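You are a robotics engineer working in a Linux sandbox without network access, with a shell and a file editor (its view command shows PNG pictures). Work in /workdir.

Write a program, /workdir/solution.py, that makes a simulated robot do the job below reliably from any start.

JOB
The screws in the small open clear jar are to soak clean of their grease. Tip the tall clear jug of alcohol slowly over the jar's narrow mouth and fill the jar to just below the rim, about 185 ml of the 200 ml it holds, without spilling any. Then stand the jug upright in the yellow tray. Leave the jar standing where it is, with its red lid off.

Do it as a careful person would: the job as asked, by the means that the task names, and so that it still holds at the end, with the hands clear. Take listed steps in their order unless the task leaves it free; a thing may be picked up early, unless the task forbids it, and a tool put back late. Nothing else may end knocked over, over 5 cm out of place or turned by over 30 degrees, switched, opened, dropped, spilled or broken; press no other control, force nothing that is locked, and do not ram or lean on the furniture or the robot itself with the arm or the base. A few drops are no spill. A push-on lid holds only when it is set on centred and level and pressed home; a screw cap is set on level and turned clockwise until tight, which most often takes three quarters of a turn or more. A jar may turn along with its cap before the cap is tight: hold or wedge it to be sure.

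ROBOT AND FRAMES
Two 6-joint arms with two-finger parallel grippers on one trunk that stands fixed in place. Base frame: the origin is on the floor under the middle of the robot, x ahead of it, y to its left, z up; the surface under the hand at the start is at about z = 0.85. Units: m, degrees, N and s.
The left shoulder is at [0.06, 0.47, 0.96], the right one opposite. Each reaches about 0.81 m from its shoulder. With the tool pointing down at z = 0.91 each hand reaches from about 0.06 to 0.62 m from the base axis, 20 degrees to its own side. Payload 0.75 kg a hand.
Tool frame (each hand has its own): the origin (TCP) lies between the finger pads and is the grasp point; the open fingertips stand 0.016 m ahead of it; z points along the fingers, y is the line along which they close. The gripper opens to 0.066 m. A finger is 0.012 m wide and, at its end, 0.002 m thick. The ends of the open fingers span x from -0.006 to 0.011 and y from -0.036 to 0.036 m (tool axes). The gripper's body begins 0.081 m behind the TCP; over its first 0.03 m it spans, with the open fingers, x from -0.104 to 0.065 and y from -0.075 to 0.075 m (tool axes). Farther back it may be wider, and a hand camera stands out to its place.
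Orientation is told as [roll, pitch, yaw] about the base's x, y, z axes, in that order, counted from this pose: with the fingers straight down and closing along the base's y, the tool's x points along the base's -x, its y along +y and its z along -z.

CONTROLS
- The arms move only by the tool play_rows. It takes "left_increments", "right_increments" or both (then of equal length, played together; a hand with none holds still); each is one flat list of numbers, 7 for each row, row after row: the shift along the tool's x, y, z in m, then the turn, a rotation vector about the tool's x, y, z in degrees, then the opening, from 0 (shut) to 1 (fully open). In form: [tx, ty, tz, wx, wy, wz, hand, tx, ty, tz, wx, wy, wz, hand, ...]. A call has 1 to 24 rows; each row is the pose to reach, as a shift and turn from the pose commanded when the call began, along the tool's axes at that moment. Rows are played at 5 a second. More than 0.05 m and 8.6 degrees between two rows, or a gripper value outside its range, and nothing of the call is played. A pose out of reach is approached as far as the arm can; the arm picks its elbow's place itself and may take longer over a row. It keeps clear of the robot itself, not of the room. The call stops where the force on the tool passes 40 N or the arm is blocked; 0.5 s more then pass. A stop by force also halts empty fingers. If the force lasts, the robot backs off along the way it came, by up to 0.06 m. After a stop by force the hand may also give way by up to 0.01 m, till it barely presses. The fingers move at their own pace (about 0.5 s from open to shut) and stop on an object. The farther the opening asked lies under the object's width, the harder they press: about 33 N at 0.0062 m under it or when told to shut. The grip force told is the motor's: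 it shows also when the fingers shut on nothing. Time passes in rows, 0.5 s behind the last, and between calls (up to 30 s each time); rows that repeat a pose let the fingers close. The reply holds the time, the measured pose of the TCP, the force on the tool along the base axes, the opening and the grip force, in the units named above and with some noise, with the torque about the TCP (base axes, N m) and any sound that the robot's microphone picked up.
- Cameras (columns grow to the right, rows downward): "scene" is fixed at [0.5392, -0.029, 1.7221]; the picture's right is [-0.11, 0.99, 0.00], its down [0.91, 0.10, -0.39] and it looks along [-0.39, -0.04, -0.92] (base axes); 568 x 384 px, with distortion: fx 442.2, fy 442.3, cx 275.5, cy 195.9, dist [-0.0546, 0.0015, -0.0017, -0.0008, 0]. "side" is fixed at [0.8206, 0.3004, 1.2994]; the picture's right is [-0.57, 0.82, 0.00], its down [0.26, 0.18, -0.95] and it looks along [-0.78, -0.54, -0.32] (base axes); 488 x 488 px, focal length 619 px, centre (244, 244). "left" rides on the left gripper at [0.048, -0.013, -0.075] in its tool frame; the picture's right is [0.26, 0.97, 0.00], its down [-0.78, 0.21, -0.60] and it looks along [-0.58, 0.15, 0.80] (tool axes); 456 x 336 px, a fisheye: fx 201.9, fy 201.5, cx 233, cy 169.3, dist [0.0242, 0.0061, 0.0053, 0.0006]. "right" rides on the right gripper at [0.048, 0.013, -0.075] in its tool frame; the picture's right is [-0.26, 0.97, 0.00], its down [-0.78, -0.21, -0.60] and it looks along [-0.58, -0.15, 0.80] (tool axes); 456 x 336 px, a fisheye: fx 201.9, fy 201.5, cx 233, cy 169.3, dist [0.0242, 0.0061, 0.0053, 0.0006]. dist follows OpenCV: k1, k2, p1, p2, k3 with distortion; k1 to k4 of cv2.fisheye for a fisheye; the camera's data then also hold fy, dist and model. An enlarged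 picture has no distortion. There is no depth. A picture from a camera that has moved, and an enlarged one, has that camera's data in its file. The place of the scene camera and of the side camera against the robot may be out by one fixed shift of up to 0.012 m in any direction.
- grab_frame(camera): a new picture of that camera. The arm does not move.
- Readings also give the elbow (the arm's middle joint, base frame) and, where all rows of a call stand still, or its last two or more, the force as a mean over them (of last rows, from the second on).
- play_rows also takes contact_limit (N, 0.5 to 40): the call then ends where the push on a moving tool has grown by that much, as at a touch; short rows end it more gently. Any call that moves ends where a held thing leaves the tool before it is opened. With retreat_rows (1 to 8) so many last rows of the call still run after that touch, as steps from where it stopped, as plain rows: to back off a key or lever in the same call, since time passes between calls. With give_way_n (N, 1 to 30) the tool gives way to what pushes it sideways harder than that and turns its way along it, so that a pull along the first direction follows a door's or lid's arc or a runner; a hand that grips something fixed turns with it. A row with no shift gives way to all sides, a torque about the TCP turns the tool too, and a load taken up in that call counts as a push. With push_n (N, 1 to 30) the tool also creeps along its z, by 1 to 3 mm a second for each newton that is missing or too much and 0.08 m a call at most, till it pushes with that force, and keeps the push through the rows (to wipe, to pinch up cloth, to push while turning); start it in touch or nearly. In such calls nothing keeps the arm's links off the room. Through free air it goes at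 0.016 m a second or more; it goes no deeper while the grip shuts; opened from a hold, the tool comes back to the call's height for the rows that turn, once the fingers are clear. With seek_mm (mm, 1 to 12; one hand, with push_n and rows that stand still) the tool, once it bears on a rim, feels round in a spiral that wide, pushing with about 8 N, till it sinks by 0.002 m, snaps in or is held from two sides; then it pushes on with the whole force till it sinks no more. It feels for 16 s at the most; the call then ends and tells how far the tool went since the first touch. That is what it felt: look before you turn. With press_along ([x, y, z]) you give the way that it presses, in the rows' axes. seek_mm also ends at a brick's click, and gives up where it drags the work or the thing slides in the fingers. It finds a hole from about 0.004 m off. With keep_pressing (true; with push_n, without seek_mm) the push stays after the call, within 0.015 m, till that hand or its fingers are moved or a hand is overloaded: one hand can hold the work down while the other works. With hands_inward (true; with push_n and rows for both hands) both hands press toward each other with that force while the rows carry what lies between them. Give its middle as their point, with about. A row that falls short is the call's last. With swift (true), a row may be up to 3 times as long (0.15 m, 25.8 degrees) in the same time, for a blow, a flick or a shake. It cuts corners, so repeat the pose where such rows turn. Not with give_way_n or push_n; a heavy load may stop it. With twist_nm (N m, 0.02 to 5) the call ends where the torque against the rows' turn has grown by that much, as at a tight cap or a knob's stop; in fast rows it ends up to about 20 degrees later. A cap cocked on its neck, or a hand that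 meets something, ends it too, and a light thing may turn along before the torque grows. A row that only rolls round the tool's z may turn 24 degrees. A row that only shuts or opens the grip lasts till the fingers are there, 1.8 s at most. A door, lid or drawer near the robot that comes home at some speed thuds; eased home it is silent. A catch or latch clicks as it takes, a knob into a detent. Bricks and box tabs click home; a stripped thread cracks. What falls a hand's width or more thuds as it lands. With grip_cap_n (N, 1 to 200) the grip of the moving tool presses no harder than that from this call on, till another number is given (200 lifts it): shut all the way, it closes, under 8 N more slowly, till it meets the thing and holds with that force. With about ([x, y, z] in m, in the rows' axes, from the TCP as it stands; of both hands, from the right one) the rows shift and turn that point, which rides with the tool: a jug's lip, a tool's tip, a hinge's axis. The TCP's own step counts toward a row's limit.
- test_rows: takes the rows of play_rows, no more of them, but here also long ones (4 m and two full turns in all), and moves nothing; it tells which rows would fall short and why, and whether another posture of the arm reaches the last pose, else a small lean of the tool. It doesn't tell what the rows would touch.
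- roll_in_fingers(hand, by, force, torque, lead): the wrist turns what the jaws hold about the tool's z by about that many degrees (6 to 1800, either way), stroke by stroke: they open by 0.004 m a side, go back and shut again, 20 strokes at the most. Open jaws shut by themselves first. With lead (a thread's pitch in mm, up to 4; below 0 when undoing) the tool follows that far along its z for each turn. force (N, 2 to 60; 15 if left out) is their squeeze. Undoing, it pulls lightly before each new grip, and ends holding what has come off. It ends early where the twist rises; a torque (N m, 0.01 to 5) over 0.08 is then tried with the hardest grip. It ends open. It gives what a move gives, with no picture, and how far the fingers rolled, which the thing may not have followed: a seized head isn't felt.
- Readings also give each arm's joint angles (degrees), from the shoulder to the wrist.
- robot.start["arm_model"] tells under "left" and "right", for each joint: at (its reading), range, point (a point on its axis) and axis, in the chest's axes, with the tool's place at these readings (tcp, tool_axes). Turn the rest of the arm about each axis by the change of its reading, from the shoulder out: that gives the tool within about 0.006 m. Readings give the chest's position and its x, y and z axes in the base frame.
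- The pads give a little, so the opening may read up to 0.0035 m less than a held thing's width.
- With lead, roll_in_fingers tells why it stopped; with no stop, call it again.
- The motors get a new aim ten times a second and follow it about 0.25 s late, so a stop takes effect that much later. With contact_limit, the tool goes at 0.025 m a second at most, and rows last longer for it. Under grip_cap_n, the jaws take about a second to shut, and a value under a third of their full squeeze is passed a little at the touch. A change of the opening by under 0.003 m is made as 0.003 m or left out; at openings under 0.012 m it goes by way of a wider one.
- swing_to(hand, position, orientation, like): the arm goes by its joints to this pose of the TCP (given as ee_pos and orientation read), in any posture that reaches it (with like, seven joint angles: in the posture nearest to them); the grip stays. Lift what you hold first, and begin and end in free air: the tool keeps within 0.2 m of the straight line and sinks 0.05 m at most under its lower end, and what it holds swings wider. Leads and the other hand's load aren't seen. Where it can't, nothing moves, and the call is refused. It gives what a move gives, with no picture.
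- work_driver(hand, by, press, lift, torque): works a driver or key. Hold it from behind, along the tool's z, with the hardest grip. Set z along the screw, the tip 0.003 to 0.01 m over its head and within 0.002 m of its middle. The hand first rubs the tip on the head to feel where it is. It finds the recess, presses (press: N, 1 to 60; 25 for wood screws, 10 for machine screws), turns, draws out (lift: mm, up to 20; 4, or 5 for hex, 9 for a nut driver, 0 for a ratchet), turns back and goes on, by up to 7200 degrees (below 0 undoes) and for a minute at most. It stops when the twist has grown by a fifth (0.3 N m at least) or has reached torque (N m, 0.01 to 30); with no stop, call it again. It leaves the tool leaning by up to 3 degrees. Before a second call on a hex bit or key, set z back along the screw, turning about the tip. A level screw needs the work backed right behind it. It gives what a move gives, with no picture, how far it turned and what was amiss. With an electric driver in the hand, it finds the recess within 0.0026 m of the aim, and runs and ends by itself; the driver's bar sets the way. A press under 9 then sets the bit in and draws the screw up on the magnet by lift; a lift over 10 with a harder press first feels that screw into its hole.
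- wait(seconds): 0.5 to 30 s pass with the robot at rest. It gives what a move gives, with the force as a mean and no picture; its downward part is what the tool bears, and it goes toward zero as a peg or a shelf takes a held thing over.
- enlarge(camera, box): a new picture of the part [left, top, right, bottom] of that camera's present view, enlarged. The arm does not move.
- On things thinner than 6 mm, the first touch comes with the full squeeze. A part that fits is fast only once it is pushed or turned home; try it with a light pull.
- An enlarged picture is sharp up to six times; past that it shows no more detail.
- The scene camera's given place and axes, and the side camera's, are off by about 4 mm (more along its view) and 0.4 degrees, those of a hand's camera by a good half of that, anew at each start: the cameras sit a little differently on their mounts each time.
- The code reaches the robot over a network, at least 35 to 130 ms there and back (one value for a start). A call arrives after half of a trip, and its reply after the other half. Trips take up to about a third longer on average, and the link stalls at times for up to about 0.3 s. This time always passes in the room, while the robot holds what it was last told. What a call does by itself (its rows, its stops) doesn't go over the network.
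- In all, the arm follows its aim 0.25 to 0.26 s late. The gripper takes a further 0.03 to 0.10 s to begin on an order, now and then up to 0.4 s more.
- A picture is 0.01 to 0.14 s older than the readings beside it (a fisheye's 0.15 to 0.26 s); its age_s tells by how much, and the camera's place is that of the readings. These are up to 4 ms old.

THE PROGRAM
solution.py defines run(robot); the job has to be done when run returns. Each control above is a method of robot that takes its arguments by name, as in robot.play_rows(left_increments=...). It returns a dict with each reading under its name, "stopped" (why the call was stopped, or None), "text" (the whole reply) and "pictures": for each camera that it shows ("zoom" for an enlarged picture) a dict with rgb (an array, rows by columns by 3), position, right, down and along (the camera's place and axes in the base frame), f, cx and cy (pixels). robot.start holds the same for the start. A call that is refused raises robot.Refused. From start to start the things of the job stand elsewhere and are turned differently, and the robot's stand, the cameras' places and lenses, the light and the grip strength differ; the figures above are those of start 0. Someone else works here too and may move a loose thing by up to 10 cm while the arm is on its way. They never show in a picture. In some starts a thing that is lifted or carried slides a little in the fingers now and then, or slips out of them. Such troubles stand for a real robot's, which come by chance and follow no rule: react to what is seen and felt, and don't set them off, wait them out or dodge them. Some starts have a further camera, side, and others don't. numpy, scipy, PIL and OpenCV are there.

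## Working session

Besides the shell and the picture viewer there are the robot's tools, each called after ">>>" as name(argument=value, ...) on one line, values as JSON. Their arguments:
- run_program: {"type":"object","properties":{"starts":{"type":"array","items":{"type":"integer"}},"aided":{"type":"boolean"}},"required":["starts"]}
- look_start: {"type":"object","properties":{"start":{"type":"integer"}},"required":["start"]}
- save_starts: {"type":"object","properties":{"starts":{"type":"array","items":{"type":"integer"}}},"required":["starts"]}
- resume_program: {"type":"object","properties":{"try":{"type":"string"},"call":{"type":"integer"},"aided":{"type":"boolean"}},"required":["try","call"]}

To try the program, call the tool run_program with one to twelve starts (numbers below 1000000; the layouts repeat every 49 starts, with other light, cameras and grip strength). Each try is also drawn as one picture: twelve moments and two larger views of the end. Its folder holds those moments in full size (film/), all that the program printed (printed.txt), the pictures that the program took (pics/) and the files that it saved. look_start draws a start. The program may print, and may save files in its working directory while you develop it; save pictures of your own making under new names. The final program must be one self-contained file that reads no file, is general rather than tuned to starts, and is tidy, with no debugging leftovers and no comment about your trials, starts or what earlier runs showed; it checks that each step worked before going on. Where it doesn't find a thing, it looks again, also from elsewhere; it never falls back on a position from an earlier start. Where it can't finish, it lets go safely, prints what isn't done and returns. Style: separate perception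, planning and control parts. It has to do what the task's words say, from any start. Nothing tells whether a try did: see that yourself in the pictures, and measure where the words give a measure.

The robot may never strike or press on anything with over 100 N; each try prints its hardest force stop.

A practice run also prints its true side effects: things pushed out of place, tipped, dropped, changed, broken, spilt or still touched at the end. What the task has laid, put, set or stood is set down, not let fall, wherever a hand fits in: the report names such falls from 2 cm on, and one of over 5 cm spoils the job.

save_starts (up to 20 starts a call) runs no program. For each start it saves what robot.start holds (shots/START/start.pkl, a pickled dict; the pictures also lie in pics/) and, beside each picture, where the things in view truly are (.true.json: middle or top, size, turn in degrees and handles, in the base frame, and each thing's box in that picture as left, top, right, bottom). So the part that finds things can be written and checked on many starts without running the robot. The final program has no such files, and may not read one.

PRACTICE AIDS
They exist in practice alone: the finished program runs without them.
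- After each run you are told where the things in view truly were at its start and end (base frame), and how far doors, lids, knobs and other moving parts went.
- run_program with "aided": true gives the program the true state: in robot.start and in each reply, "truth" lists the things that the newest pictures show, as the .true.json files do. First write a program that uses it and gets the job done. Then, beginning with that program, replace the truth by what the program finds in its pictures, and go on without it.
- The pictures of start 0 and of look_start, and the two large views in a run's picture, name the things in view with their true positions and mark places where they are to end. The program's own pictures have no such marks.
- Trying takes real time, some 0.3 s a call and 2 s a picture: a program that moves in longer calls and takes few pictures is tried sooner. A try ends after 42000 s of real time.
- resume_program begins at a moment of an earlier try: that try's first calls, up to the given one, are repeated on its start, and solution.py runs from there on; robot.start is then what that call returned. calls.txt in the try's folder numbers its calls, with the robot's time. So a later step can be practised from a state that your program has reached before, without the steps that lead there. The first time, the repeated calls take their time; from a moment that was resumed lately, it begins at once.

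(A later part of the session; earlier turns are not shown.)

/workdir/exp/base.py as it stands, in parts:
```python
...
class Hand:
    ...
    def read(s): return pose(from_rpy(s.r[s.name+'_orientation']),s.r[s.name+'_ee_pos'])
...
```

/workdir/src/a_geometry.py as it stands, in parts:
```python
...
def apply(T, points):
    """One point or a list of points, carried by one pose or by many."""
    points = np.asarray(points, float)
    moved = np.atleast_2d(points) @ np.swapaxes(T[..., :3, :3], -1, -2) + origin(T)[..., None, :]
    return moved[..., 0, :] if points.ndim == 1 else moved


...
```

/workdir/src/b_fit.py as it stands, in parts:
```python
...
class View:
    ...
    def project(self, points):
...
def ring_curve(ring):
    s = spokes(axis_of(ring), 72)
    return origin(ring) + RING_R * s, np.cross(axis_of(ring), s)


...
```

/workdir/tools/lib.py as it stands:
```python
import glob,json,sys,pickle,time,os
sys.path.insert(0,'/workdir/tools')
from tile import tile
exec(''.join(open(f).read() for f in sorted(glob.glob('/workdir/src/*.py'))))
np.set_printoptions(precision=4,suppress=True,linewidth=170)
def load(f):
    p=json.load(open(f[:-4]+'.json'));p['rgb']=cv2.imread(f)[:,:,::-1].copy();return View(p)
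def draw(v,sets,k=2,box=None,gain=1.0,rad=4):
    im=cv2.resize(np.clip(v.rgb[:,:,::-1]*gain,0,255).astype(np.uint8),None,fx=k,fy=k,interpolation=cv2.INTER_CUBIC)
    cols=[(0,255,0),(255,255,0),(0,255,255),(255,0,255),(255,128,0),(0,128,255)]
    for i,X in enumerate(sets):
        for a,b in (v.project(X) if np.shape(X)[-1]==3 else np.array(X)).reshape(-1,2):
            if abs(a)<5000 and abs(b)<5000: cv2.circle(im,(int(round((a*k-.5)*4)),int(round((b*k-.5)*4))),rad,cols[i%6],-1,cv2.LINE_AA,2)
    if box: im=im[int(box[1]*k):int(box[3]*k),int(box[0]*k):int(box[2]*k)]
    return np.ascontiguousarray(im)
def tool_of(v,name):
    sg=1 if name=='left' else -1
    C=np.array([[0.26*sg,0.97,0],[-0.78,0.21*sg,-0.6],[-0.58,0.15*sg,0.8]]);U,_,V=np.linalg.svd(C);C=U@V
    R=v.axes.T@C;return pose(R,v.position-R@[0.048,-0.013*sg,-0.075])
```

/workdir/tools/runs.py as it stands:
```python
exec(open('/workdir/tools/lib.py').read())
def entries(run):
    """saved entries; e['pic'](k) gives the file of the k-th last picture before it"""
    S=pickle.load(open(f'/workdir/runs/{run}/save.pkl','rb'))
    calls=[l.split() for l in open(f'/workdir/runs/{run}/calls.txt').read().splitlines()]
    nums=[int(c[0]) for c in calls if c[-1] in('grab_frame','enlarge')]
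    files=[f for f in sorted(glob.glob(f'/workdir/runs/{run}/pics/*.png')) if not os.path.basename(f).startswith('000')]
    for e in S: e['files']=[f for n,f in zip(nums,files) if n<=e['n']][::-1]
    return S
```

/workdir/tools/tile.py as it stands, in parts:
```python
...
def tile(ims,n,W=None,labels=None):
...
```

View /workdir/my/a.png

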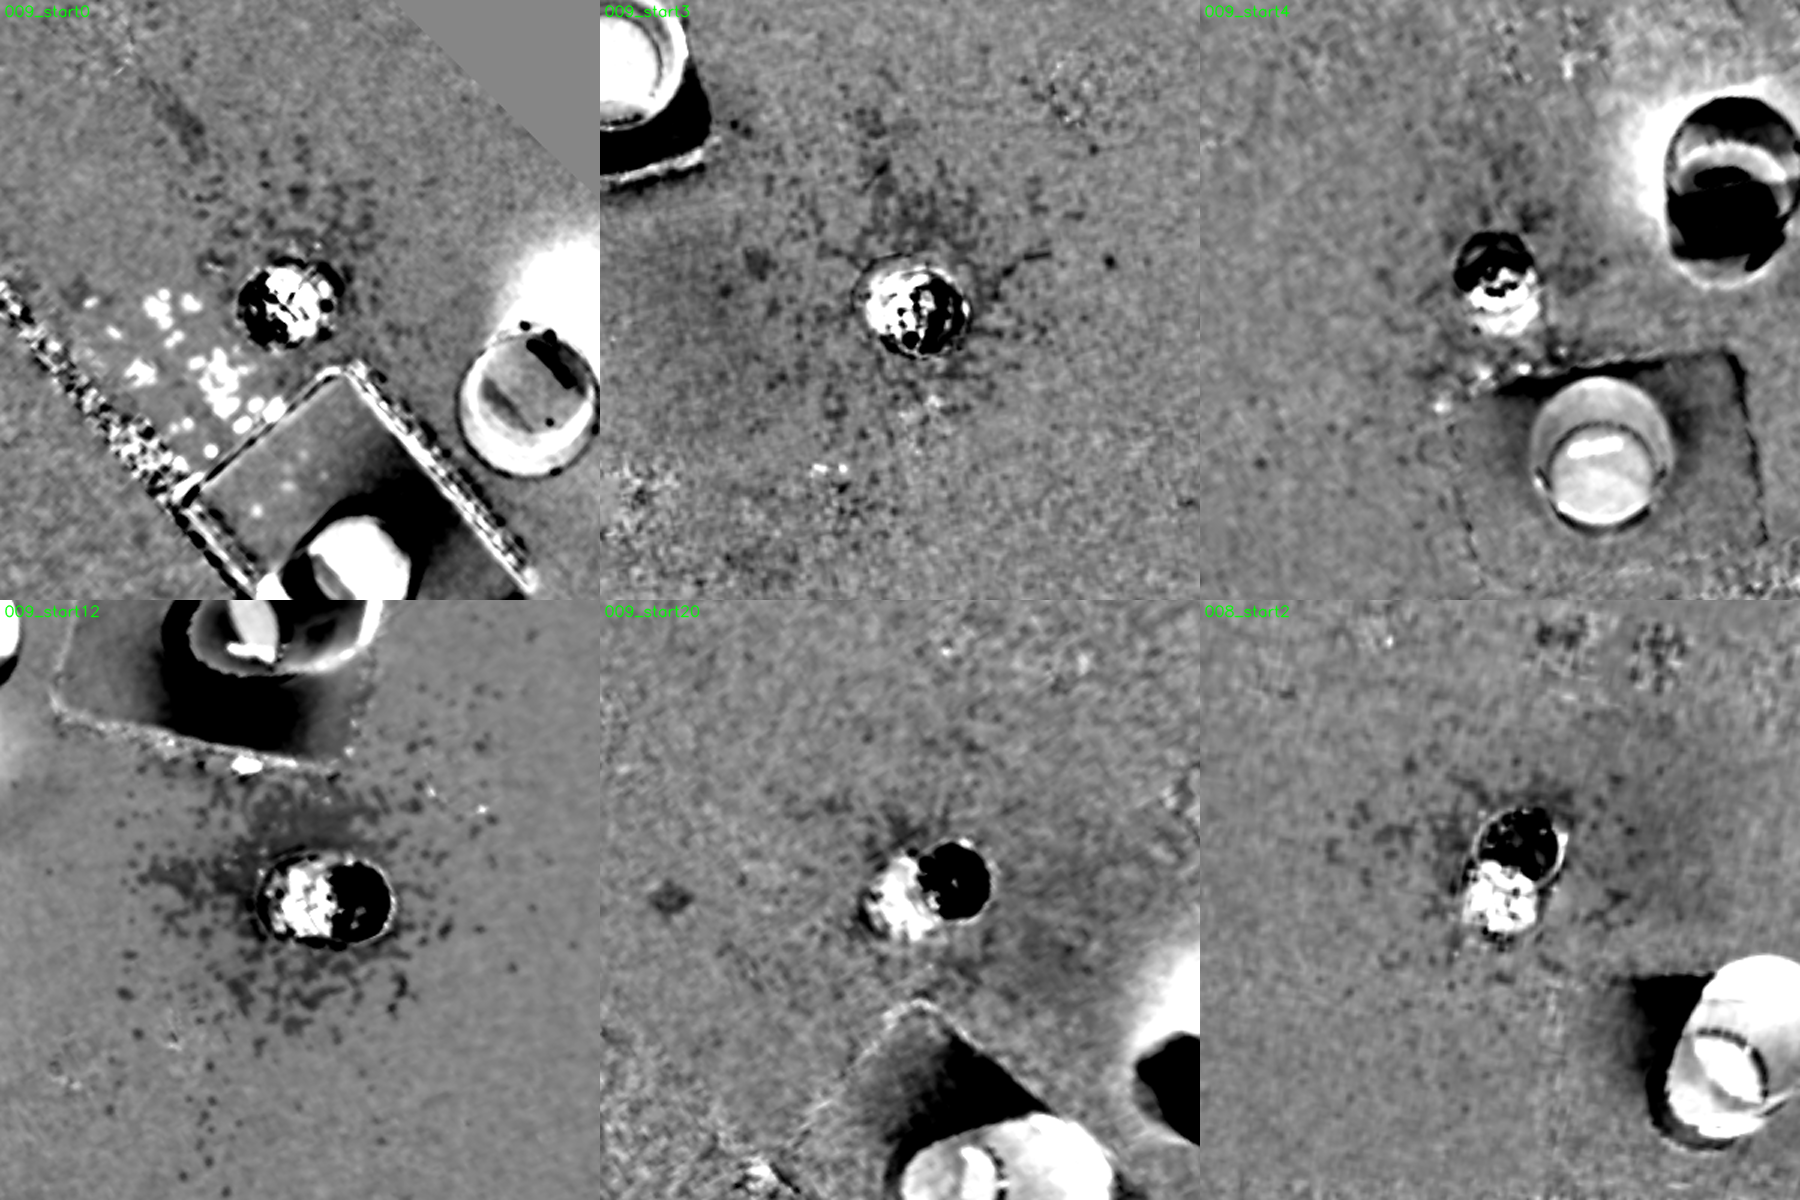

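```bash
cd /workdir; grep -e measure -e take_pl -e plan_leg -e reach_for runs/009_start12/log.txt | cut -c1-200 | tail -18; cat > my/v2.py <<'E'
exec(open('/workdir/tools/runs.py').read())
run=sys.argv[1];first=float(sys.argv[2]) if len(sys.argv)>2 else 0
S=entries(run);ims=[];labs=[]
for e in S:
    if e['kind']=='measure' and e['t']>first and e['state'][3]>e['brim']:
        v=load(e['files'][0])
        u,w=v.project(apply(e['ring'],[-0.01,0,0.005]));h=130
        im=draw(v,[],k=2.4,box=[max(u-h,0),max(w-h,0),u+h,w+h],gain=150/np.percentile(v.rgb,80))[::-1,::-1]
        ims.append(cv2.resize(im,(624,624)));labs.append('%d t%.1f'%(e['n'],e['state'][3]))
cv2.imwrite('my/a.png',tile(ims[:9],3,624,labs[:9]))
E
python my/v2.py 009_start12
```

```text
 59.1 #43 reach_for offset [-16.  -12.2  -0. ] up [0.0361 0.0369 0.9987] V 275 (0.42s)
 93.2 #63 take_places yaw 100.0 brim 54.2 seen [-27.6  12.1  10.9] [ 0.026  -0.1029  0.9943] eye 106 0.27 (0.54s)
 95.7 #69 measure 1 exp [  6.0   1.2  58.4  45.5] own [ 13.1  15.6  50.1  45.5] 0.18 obs [ 10.1  15.8  56.6  45.9] 0.38 -> [ 11.9   4.4  54.2  45.7] gap 15.7 ff -81 true 46 (0.20s)
 98.2 #74 measure 1 exp [  7.1   0.1  40.2  49.2] own [ 14.2  -8.9  17.8  49.3] 0.12 obs [  5.8  12.0  42.0  49.3] 0.42 -> [  8.6   0.9  38.9  49.2] gap 9.6 ff -58 true 49 (0.15s)
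100.5 #79 measure 2 exp [  5.0  -0.6  26.2  52.3] own [  2.9  12.5  27.3  52.0] 0.47 obs [  1.8  12.1  29.4  52.3] 0.48 -> [  3.8   5.6  27.1  52.3] gap 5.5 ff -35 true 52 (0.17s)
106.2 #83 measure 1 exp [  3.8   0.1  18.8  61.1] own [  1.1   8.9  19.4  61.1] 0.49 obs [  0.7  10.3  19.7  61.2] 0.47 -> [  3.4   0.6  17.1  61.2] gap 2.6 ff 48 true 61 (0.16s)
108.6 #87 measure 1 exp [ -0.5   0.2  15.5  63.7] own [ -3.3   9.3  17.6  63.7] 0.50 obs [ -3.4   9.5  17.4  64.0] 0.46 -> [ -0.9   0.4  14.7  63.9] gap 3.7 ff 77 true 64 (0.20s)
111.0 #91 measure 1 exp [ -2.6  -0.0  13.1  66.6] own [ -4.3   8.5  14.1  66.6] 0.44 obs [ -4.9   8.5  15.5  66.7] 0.45 -> [ -2.6   0.1  12.9  66.7] gap 4.0 ff 107 true 67 (0.14s)
113.3 #95 measure 1 exp [ -4.2  -1.4  12.3  69.7] own [ -5.7   7.7  12.2  69.7] 0.43 obs [ -5.9   6.9  14.1  69.9] 0.42 -> [ -3.8  -1.1  11.8  69.8] gap 4.7 ff 139 true 70 (0.14s)
114.9 #100 measure 1 exp [ -4.8  -0.0   9.3  70.8] own [ -7.2   9.1  10.5  70.8] 0.46 obs [ -7.1   6.9  11.2  70.9] 0.43 -> [ -5.1  -0.1   9.1  70.8] gap 3.0 ff 149 true 71 (0.15s)
117.1 #105 measure 1 exp [ -5.8  -0.8  11.3  72.1] own [ -7.8   8.5  11.8  72.1] 0.40 obs [ -7.3   6.2  12.7  72.4] 0.40 -> [ -5.5  -0.6  10.7  72.2] gap 5.2 ff 162 true 72 (0.16s)
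119.3 #110 measure 1 exp [ -5.3   0.2   7.6  73.2] own [ -8.0   9.4   9.2  73.2] 0.40 obs [ -7.3   4.7  10.0  73.1] 0.46 -> [ -5.8  -0.2   8.3  73.1] gap 3.2 ff 170 true 73 (0.15s)
121.6 #115 measure 1 exp [ -4.8  -0.6   9.6  74.0] own [ -6.9   9.2  10.0  74.0] 0.36 obs [ -7.1   8.7  11.7  74.0] 0.42 -> [ -4.7  -0.4   9.0  74.0] gap 3.9 ff 178 true 74 (0.17s)
123.4 #120 measure 1 exp [ -6.6   0.1   8.7  74.9] own [ -8.9   9.5   7.9  74.9] 0.42 obs [ -8.3   5.3  10.8  74.9] 0.41 -> [ -6.8  -0.0   9.1  74.9] gap 4.8 ff 186 true 75 (0.15s)
123.4 #124 measure 1 exp [ -6.9   0.1   8.8  74.9] own [ -9.0   9.7   8.0  74.9] 0.40 obs [ -8.2   4.9  10.8  74.8] 0.42 -> [ -6.8  -0.0   9.2  74.8] gap 4.9 ff 186 true 75 (0.15s)
125.7 #128 measure 1 exp [ -5.6  -0.9  18.7  64.7] own [ -6.3   7.3  18.9  64.7] 0.35 obs [ -6.7   3.4  21.5  64.8] 0.37 -> [ -5.5  -1.2  19.8  64.7] gap 10.6 ff 87 true 64 (0.14s)
173.6 #155 plan_leg left lean 0 pours False tray True cost 0.0 (0.16s)
184.5 #160 reach_for offset [-13.2 -14.4  -2. ] up [0.0251 0.0468 0.9986] V 76 (0.45s)
```

View /workdir/my/a.png

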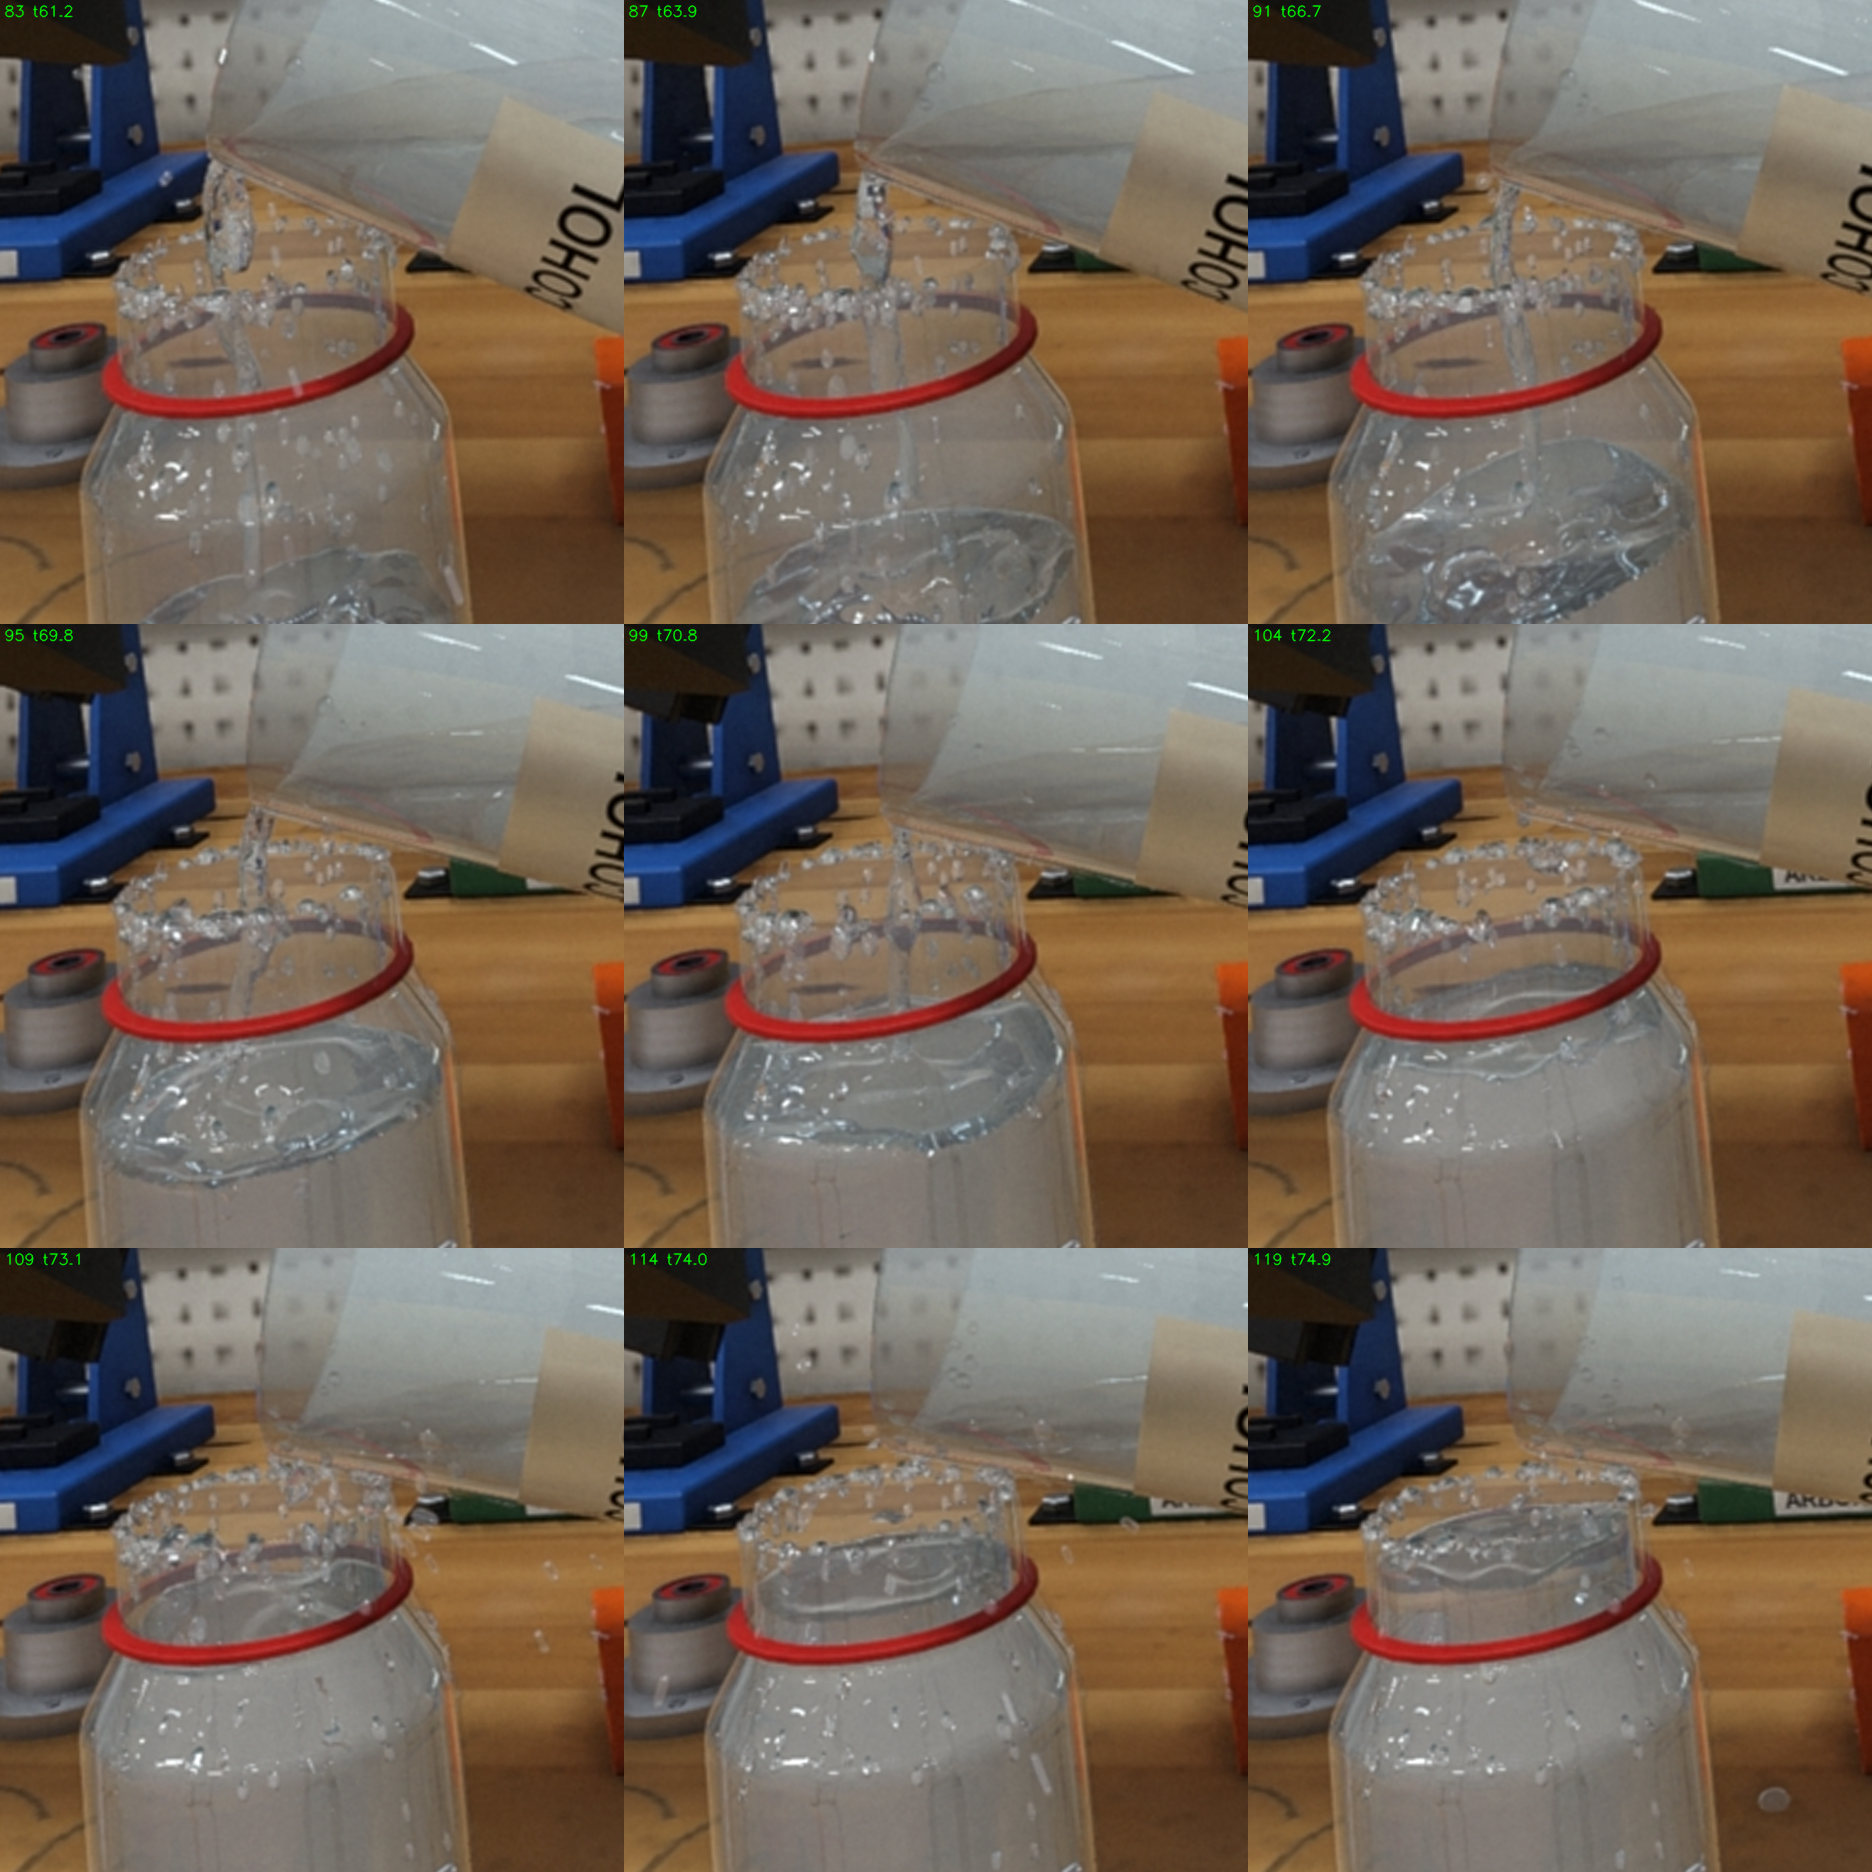

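```bash
cd /workdir; python - <<'E'
exec(open('/workdir/tools/runs.py').read())
S=entries('009_start12')
for e in S:
    if e['kind']=='measure' and e['n'] in (83,87): print(e['truth'])
    if e['kind']=='scenezoom': print(e['truth'],e['jar'])
E
grep -e measure -e take_pl -e plan_leg -e reach_for -e SETB runs/009_start3/log.txt | cut -c1-200 | head -30;  grep -e measure -e take_pl -e plan_leg -e reach_for -e SETB runs/009_start9/log.txt | cut -c1-200 | head -12;  tail -50 runs/009_start9/log.txt | cut -c1-200 | head -22
```

```text
{'name': 'alcohol jug', 'centre': [0.45, 0.146, 0.978], 'size': [0.084, 0.082, 0.12], 'yaw': -141.0, 'tilt': 46, 'foot_top_z': [0.894, 1.061]} {'name': 'screw jar', 'centre': [0.454, 0.209, 0.891], 'size': [0.066, 0.066, 0.083], 'yaw': -146.0, 'tilt': 0, 'foot_top_z': [0.85, 0.933]}
{'name': 'alcohol jug', 'centre': [0.455, 0.141, 0.967], 'size': [0.084, 0.082, 0.12], 'yaw': -143.0, 'tilt': 49, 'foot_top_z': [0.884, 1.051]} {'name': 'screw jar', 'centre': [0.454, 0.209, 0.891], 'size': [0.066, 0.066, 0.083], 'yaw': -146.0, 'tilt': 0, 'foot_top_z': [0.85, 0.933]}
{'name': 'alcohol jug', 'centre': [0.456, 0.137, 0.958], 'size': [0.084, 0.082, 0.12], 'yaw': -144.0, 'tilt': 52, 'foot_top_z': [0.876, 1.041]} {'name': 'screw jar', 'centre': [0.454, 0.209, 0.891], 'size': [0.066, 0.066, 0.083], 'yaw': -146.0, 'tilt': 0, 'foot_top_z': [0.85, 0.933]}
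{'name': 'alcohol jug', 'centre': [0.458, 0.137, 0.96], 'size': [0.084, 0.082, 0.12], 'yaw': -150.0, 'tilt': 61, 'foot_top_z': [0.88, 1.04]}
{'name': 'alcohol jug', 'centre': [0.459, 0.134, 0.962], 'size': [0.084, 0.082, 0.12], 'yaw': -151.0, 'tilt': 64, 'foot_top_z': [0.883, 1.04]}
  8.4 #5 plan_leg right lean 10 pours False tray False cost 3.0 (0.96s)
 17.3 #9 reach_for offset [-0.7  5.8  0.7] up [0.0066 0.0118 0.9999] V 286 (0.46s)
 54.1 #35 plan_leg left lean 30 pours True tray True cost 2.1 (0.74s)
 65.2 #40 reach_for offset [-7.9  4.4  0.7] up [-0.0356 -0.0233  0.9991] V 291 (0.41s)
 75.6 #47 plan_leg left lean 20 pours True tray True cost 1.6 (0.74s)
 86.8 #52 reach_for offset [-5.8  5.6  1.5] up [-0.0421 -0.0278  0.9987] V 291 (0.36s)
111.9 #72 take_places yaw 30.0 brim 52.3 seen [-8.2 11.1 10.2] [-0.0593 -0.0377  0.9975] eye -114 0.27 (0.47s)
114.5 #78 measure 2 exp [  0.6   2.2  55.2  43.3] own [ -1.1  -2.0  62.5  43.4] 0.57 obs [ -2.0  10.7  54.8  40.7] 0.38 -> [ -5.8  -1.0  59.8  42.0] gap 28.1 ff -86 true 42 (0.23s)
118.5 #83 measure 2 exp [  3.3   1.6  35.0  46.9] own [  8.2   1.3  37.1  47.1] 0.39 obs [  4.7   4.5  33.2  47.6] 0.58 -> [  3.5   1.7  34.5  47.3] gap 7.8 ff -54 true 47 (0.18s)
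121.3 #85 measure SETBACK the jug has slid in the fingers
156.0 #106 plan_leg left lean 10 pours True tray True cost 1.5 (0.84s)
165.6 #110 reach_for offset [-5.1  3.7  4.6] up [-0.0526 -0.018   0.9985] V 279 (0.41s)
190.1 #128 take_places yaw 80.0 brim 53.7 seen [ 6.3 -0.6  2.3] [-0.0206  0.074   0.997 ] eye 113 0.32 (0.46s)
192.6 #134 measure 2 exp [  6.8  -0.7  50.2  44.4] own [  4.2  -4.3  56.0  44.3] 0.42 obs [  4.2   3.4  56.2  44.7] 0.47 -> [  6.2  -3.0  54.5  44.5] gap 18.5 ff -83 true 45 (0.18s)
196.2 #139 measure 1 exp [  7.0  -0.2  36.8  48.8] own [  6.9  -2.7  38.7  48.7] 0.33 obs [  5.3   5.3  40.2  48.9] 0.50 -> [  7.4  -0.4  37.9  48.8] gap 9.2 ff -56 true 49 (0.15s)
198.8 #144 measure 1 exp [  6.5   1.2  26.1  51.7] own [  6.3  -2.1  28.2  51.7] 0.33 obs [  6.7  -3.2  24.9  53.7] 0.55 -> [  5.5   0.8  26.2  52.7] gap 4.1 ff -27 true 52 (0.19s)
236.7 #166 plan_leg left lean 10 pours True tray True cost 1.5 (0.72s)
246.0 #170 reach_for offset [-5.   3.1  4.5] up [-0.0522 -0.0168  0.9985] V 279 (0.37s)
270.9 #188 take_places yaw 80.0 brim 53.7 seen [ 5.8 -0.4  2.6] [-0.0255  0.0729  0.997 ] eye 114 0.32 (0.47s)
273.5 #194 measure 1 exp [  7.0  -0.8  49.0  44.7] own [  5.9  -6.2  47.8  44.8] 0.22 obs [  3.1   2.7  54.7  45.0] 0.46 -> [  5.8  -2.4  51.9  44.9] gap 17.2 ff -82 true 45 (0.19s)
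276.7 #199 measure 1 exp [  7.5  -0.4  37.8  48.6] own [  8.3  -6.1  36.3  48.4] 0.29 obs [  4.9   3.9  41.0  49.0] 0.54 -> [  7.1  -1.0  38.8  48.8] gap 10.2 ff -56 true 49 (0.16s)
279.2 #204 measure 1 exp [  6.2   0.0  26.4  51.4] own [  6.2  -4.0  31.3  51.4] 0.35 obs [  5.4   1.9  28.5  52.1] 0.56 -> [  6.3  -0.3  27.4  51.8] gap 3.9 ff -34 true 52 (0.14s)
318.1 #228 plan_leg left lean 10 pours True tray True cost 1.5 (0.62s)
327.3 #232 reach_for offset [-5.1  3.1  5.2] up [-0.0554 -0.0132  0.9984] V 277 (0.35s)
353.1 #252 take_places yaw 80.0 brim 54.0 seen [ 5.9 -0.7  2.1] [-0.0224  0.0735  0.997 ] eye 114 0.32 (0.41s)
355.8 #258 measure 1 exp [  5.9  -0.5  48.2  44.6] own [  4.3  -5.4  50.2  44.7] 0.31 obs [  2.9   3.0  55.3  44.9] 0.44 -> [  5.4  -2.1  52.3  44.8] gap 17.6 ff -84 true 45 (0.20s)
359.2 #263 measure 2 exp [  6.7  -1.8  40.0  48.6] own [  5.5  -5.3  41.7  48.5] 0.36 obs [  4.7   1.9  43.3  49.3] 0.52 -> [  6.8  -3.6  41.1  48.9] gap 12.2 ff -57 true 49 (0.15s)
362.0 #268 measure 2 exp [  6.5  -1.2  25.0  52.4] own [  5.2  -3.0  29.6  52.2] 0.38 obs [  4.8   3.7  27.8  52.7] 0.57 -> [  6.9  -1.8  25.8  52.5] gap 2.8 ff -31 true 52 (0.15s)
367.7 #272 measure 1 exp [  3.3   0.8  20.5  61.0] own [  2.1  -2.7  25.1  61.0] 0.26 obs [  0.6   4.0  22.7  61.5] 0.50 -> [  2.5   0.2  21.1  61.2] gap 6.7 ff 51 true 60 (0.13s)
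370.3 #276 measure 1 exp [ -0.7   3.6  17.1  63.9] own [ -0.8   0.3  22.5  63.9] 0.31 obs [ -2.1   6.1  19.4  64.2] 0.52 -> [ -0.8   3.2  18.1  64.1] gap 6.9 ff 82 true 63 (0.13s)
  4.1 #5 plan_leg right lean 10 pours True tray True cost 0.7 (1.17s)
 11.9 #9 reach_for offset [-2.6  8.2  1.2] up [ 0.0203 -0.0654  0.9977] V 286 (0.45s)
 38.9 #29 take_places yaw -30.0 brim 52.9 seen [ -9.3   9.3 -15.7] [ 0.0481 -0.0745  0.9961] eye 98 0.28 (0.53s)
 41.6 #35 measure 1 exp [  8.5  -0.7  56.1  43.7] own [  0.4 -12.1  67.2  43.7] 0.00 obs [  5.0   0.5  51.5  42.4] 0.47 -> [  5.8   0.1  52.4  43.0] gap 15.7 ff -85 true 42 (0.18s)
 45.2 #40 measure 1 exp [  5.0  -1.5  34.8  48.2] own [  4.3  -6.9  25.6  47.9] 0.31 obs [  2.2  -1.1  33.5  47.1] 0.65 -> [  2.8  -1.4  33.7  47.7] gap 8.0 ff -56 true 48 (0.15s)
 47.9 #45 measure 1 exp [  5.6   0.1  30.1  50.5] own [  5.7  -5.6  21.5  50.3] 0.28 obs [  4.6   0.1  29.2  50.1] 0.63 -> [  4.8   0.3  29.4  50.3] gap 5.3 ff -38 true 50 (0.17s)
 84.8 #67 plan_leg right lean 10 pours True tray True cost 0.7 (1.00s)
 95.3 #71 reach_for offset [0.5 6.4 3.9] up [ 0.0561 -0.0421  0.9975] V 296 (0.43s)
119.1 #89 take_places yaw -30.0 brim 51.8 seen [ -9.2  10.  -15.7] [ 0.0478 -0.0769  0.9959] eye 97 0.28 (0.59s)
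121.7 #95 measure 1 exp [  7.0  -1.5  71.1  42.1] own [  0.1 -14.7  83.2  42.1] 0.00 obs [  8.0  -0.3  68.8  40.7] 0.44 -> [  7.8  -0.7  69.2  41.4] gap 24.2 ff -85 true 41 (0.26s)
125.5 #100 measure 1 exp [  6.3  -0.1  38.0  46.8] own [  8.2  -2.9  25.0  46.7] 0.22 obs [  3.8  -0.0  38.5  45.9] 0.65 -> [  4.4  -0.5  38.3  46.4] gap 9.4 ff -55 true 46 (0.20s)
128.4 #105 measure 1 exp [  0.5  -4.0  24.6  49.0] own [ -1.7 -10.8  21.5  49.0] 0.31 obs [ -1.8  -2.2  22.5  48.7] 0.56 -> [ -1.2  -3.5  22.6  48.8] gap 2.7 ff -39 true 50 (0.19s)
    job.leg()
    ~~~~~~~^^
  File "solution.py", line 1497, in leg
    Pour(carrier, self.jar_ml).run()
    ~~~~~~~~~~~~~~~~~~~~~~~~~~~~~~^^
  File "solution.py", line 1455, in run
    self.take_places()
    ~~~~~~~~~~~~~~~~^^
  File "solution.py", line 1550, in g
    try: r=f(*a,**k)
           ~^^^^^^^^
  File "solution.py", line 1347, in take_places
    carrier.carry(self.plan.stage)
    ~~~~~~~~~~~~~^^^^^^^^^^^^^^^^^
  File "solution.py", line 1252, in carry
    self.arm.follow(poses)
    ~~~~~~~~~~~~~~~^^^^^^^
  File "solution.py", line 1550, in g
    try: r=f(*a,**k)
           ~^^^^^^^^
  File "solution.py", line 1059, in follow
    self.play(commands)
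```

```bash
cd /workdir; cat > my/v4.py <<'E'
exec(open('/workdir/tools/runs.py').read())
ims=[];labs=[]
for run in sys.argv[1:]:
    S=[e for e in entries(run) if e['kind']=='measure']
    last=max(i for i,e in enumerate(S) if i==0 or e['t']-S[i-1]['t']>15)
    S=S[last:]
    for e in [S[i] for i in (0,1,2,4) if i<len(S)]:
        v=load(e['files'][1])
        im=draw(v,[ring_curve(e['own_ring'])[0][::2]],k=1,gain=150/np.percentile(v.rgb,80))
        ims.append(im);labs.append('%s %d t%.1f'%(run[9:],e['n'],e['state'][3]))
    while len(ims)%4: ims.append(0*ims[-1]);labs.append('')
cv2.imwrite('my/a.png',tile(ims,8,240,labs))
E
python my/v4.py 009_start0 009_start3 009_start4 009_start9 009_start12 009_start20
```

```text
(no output)
```

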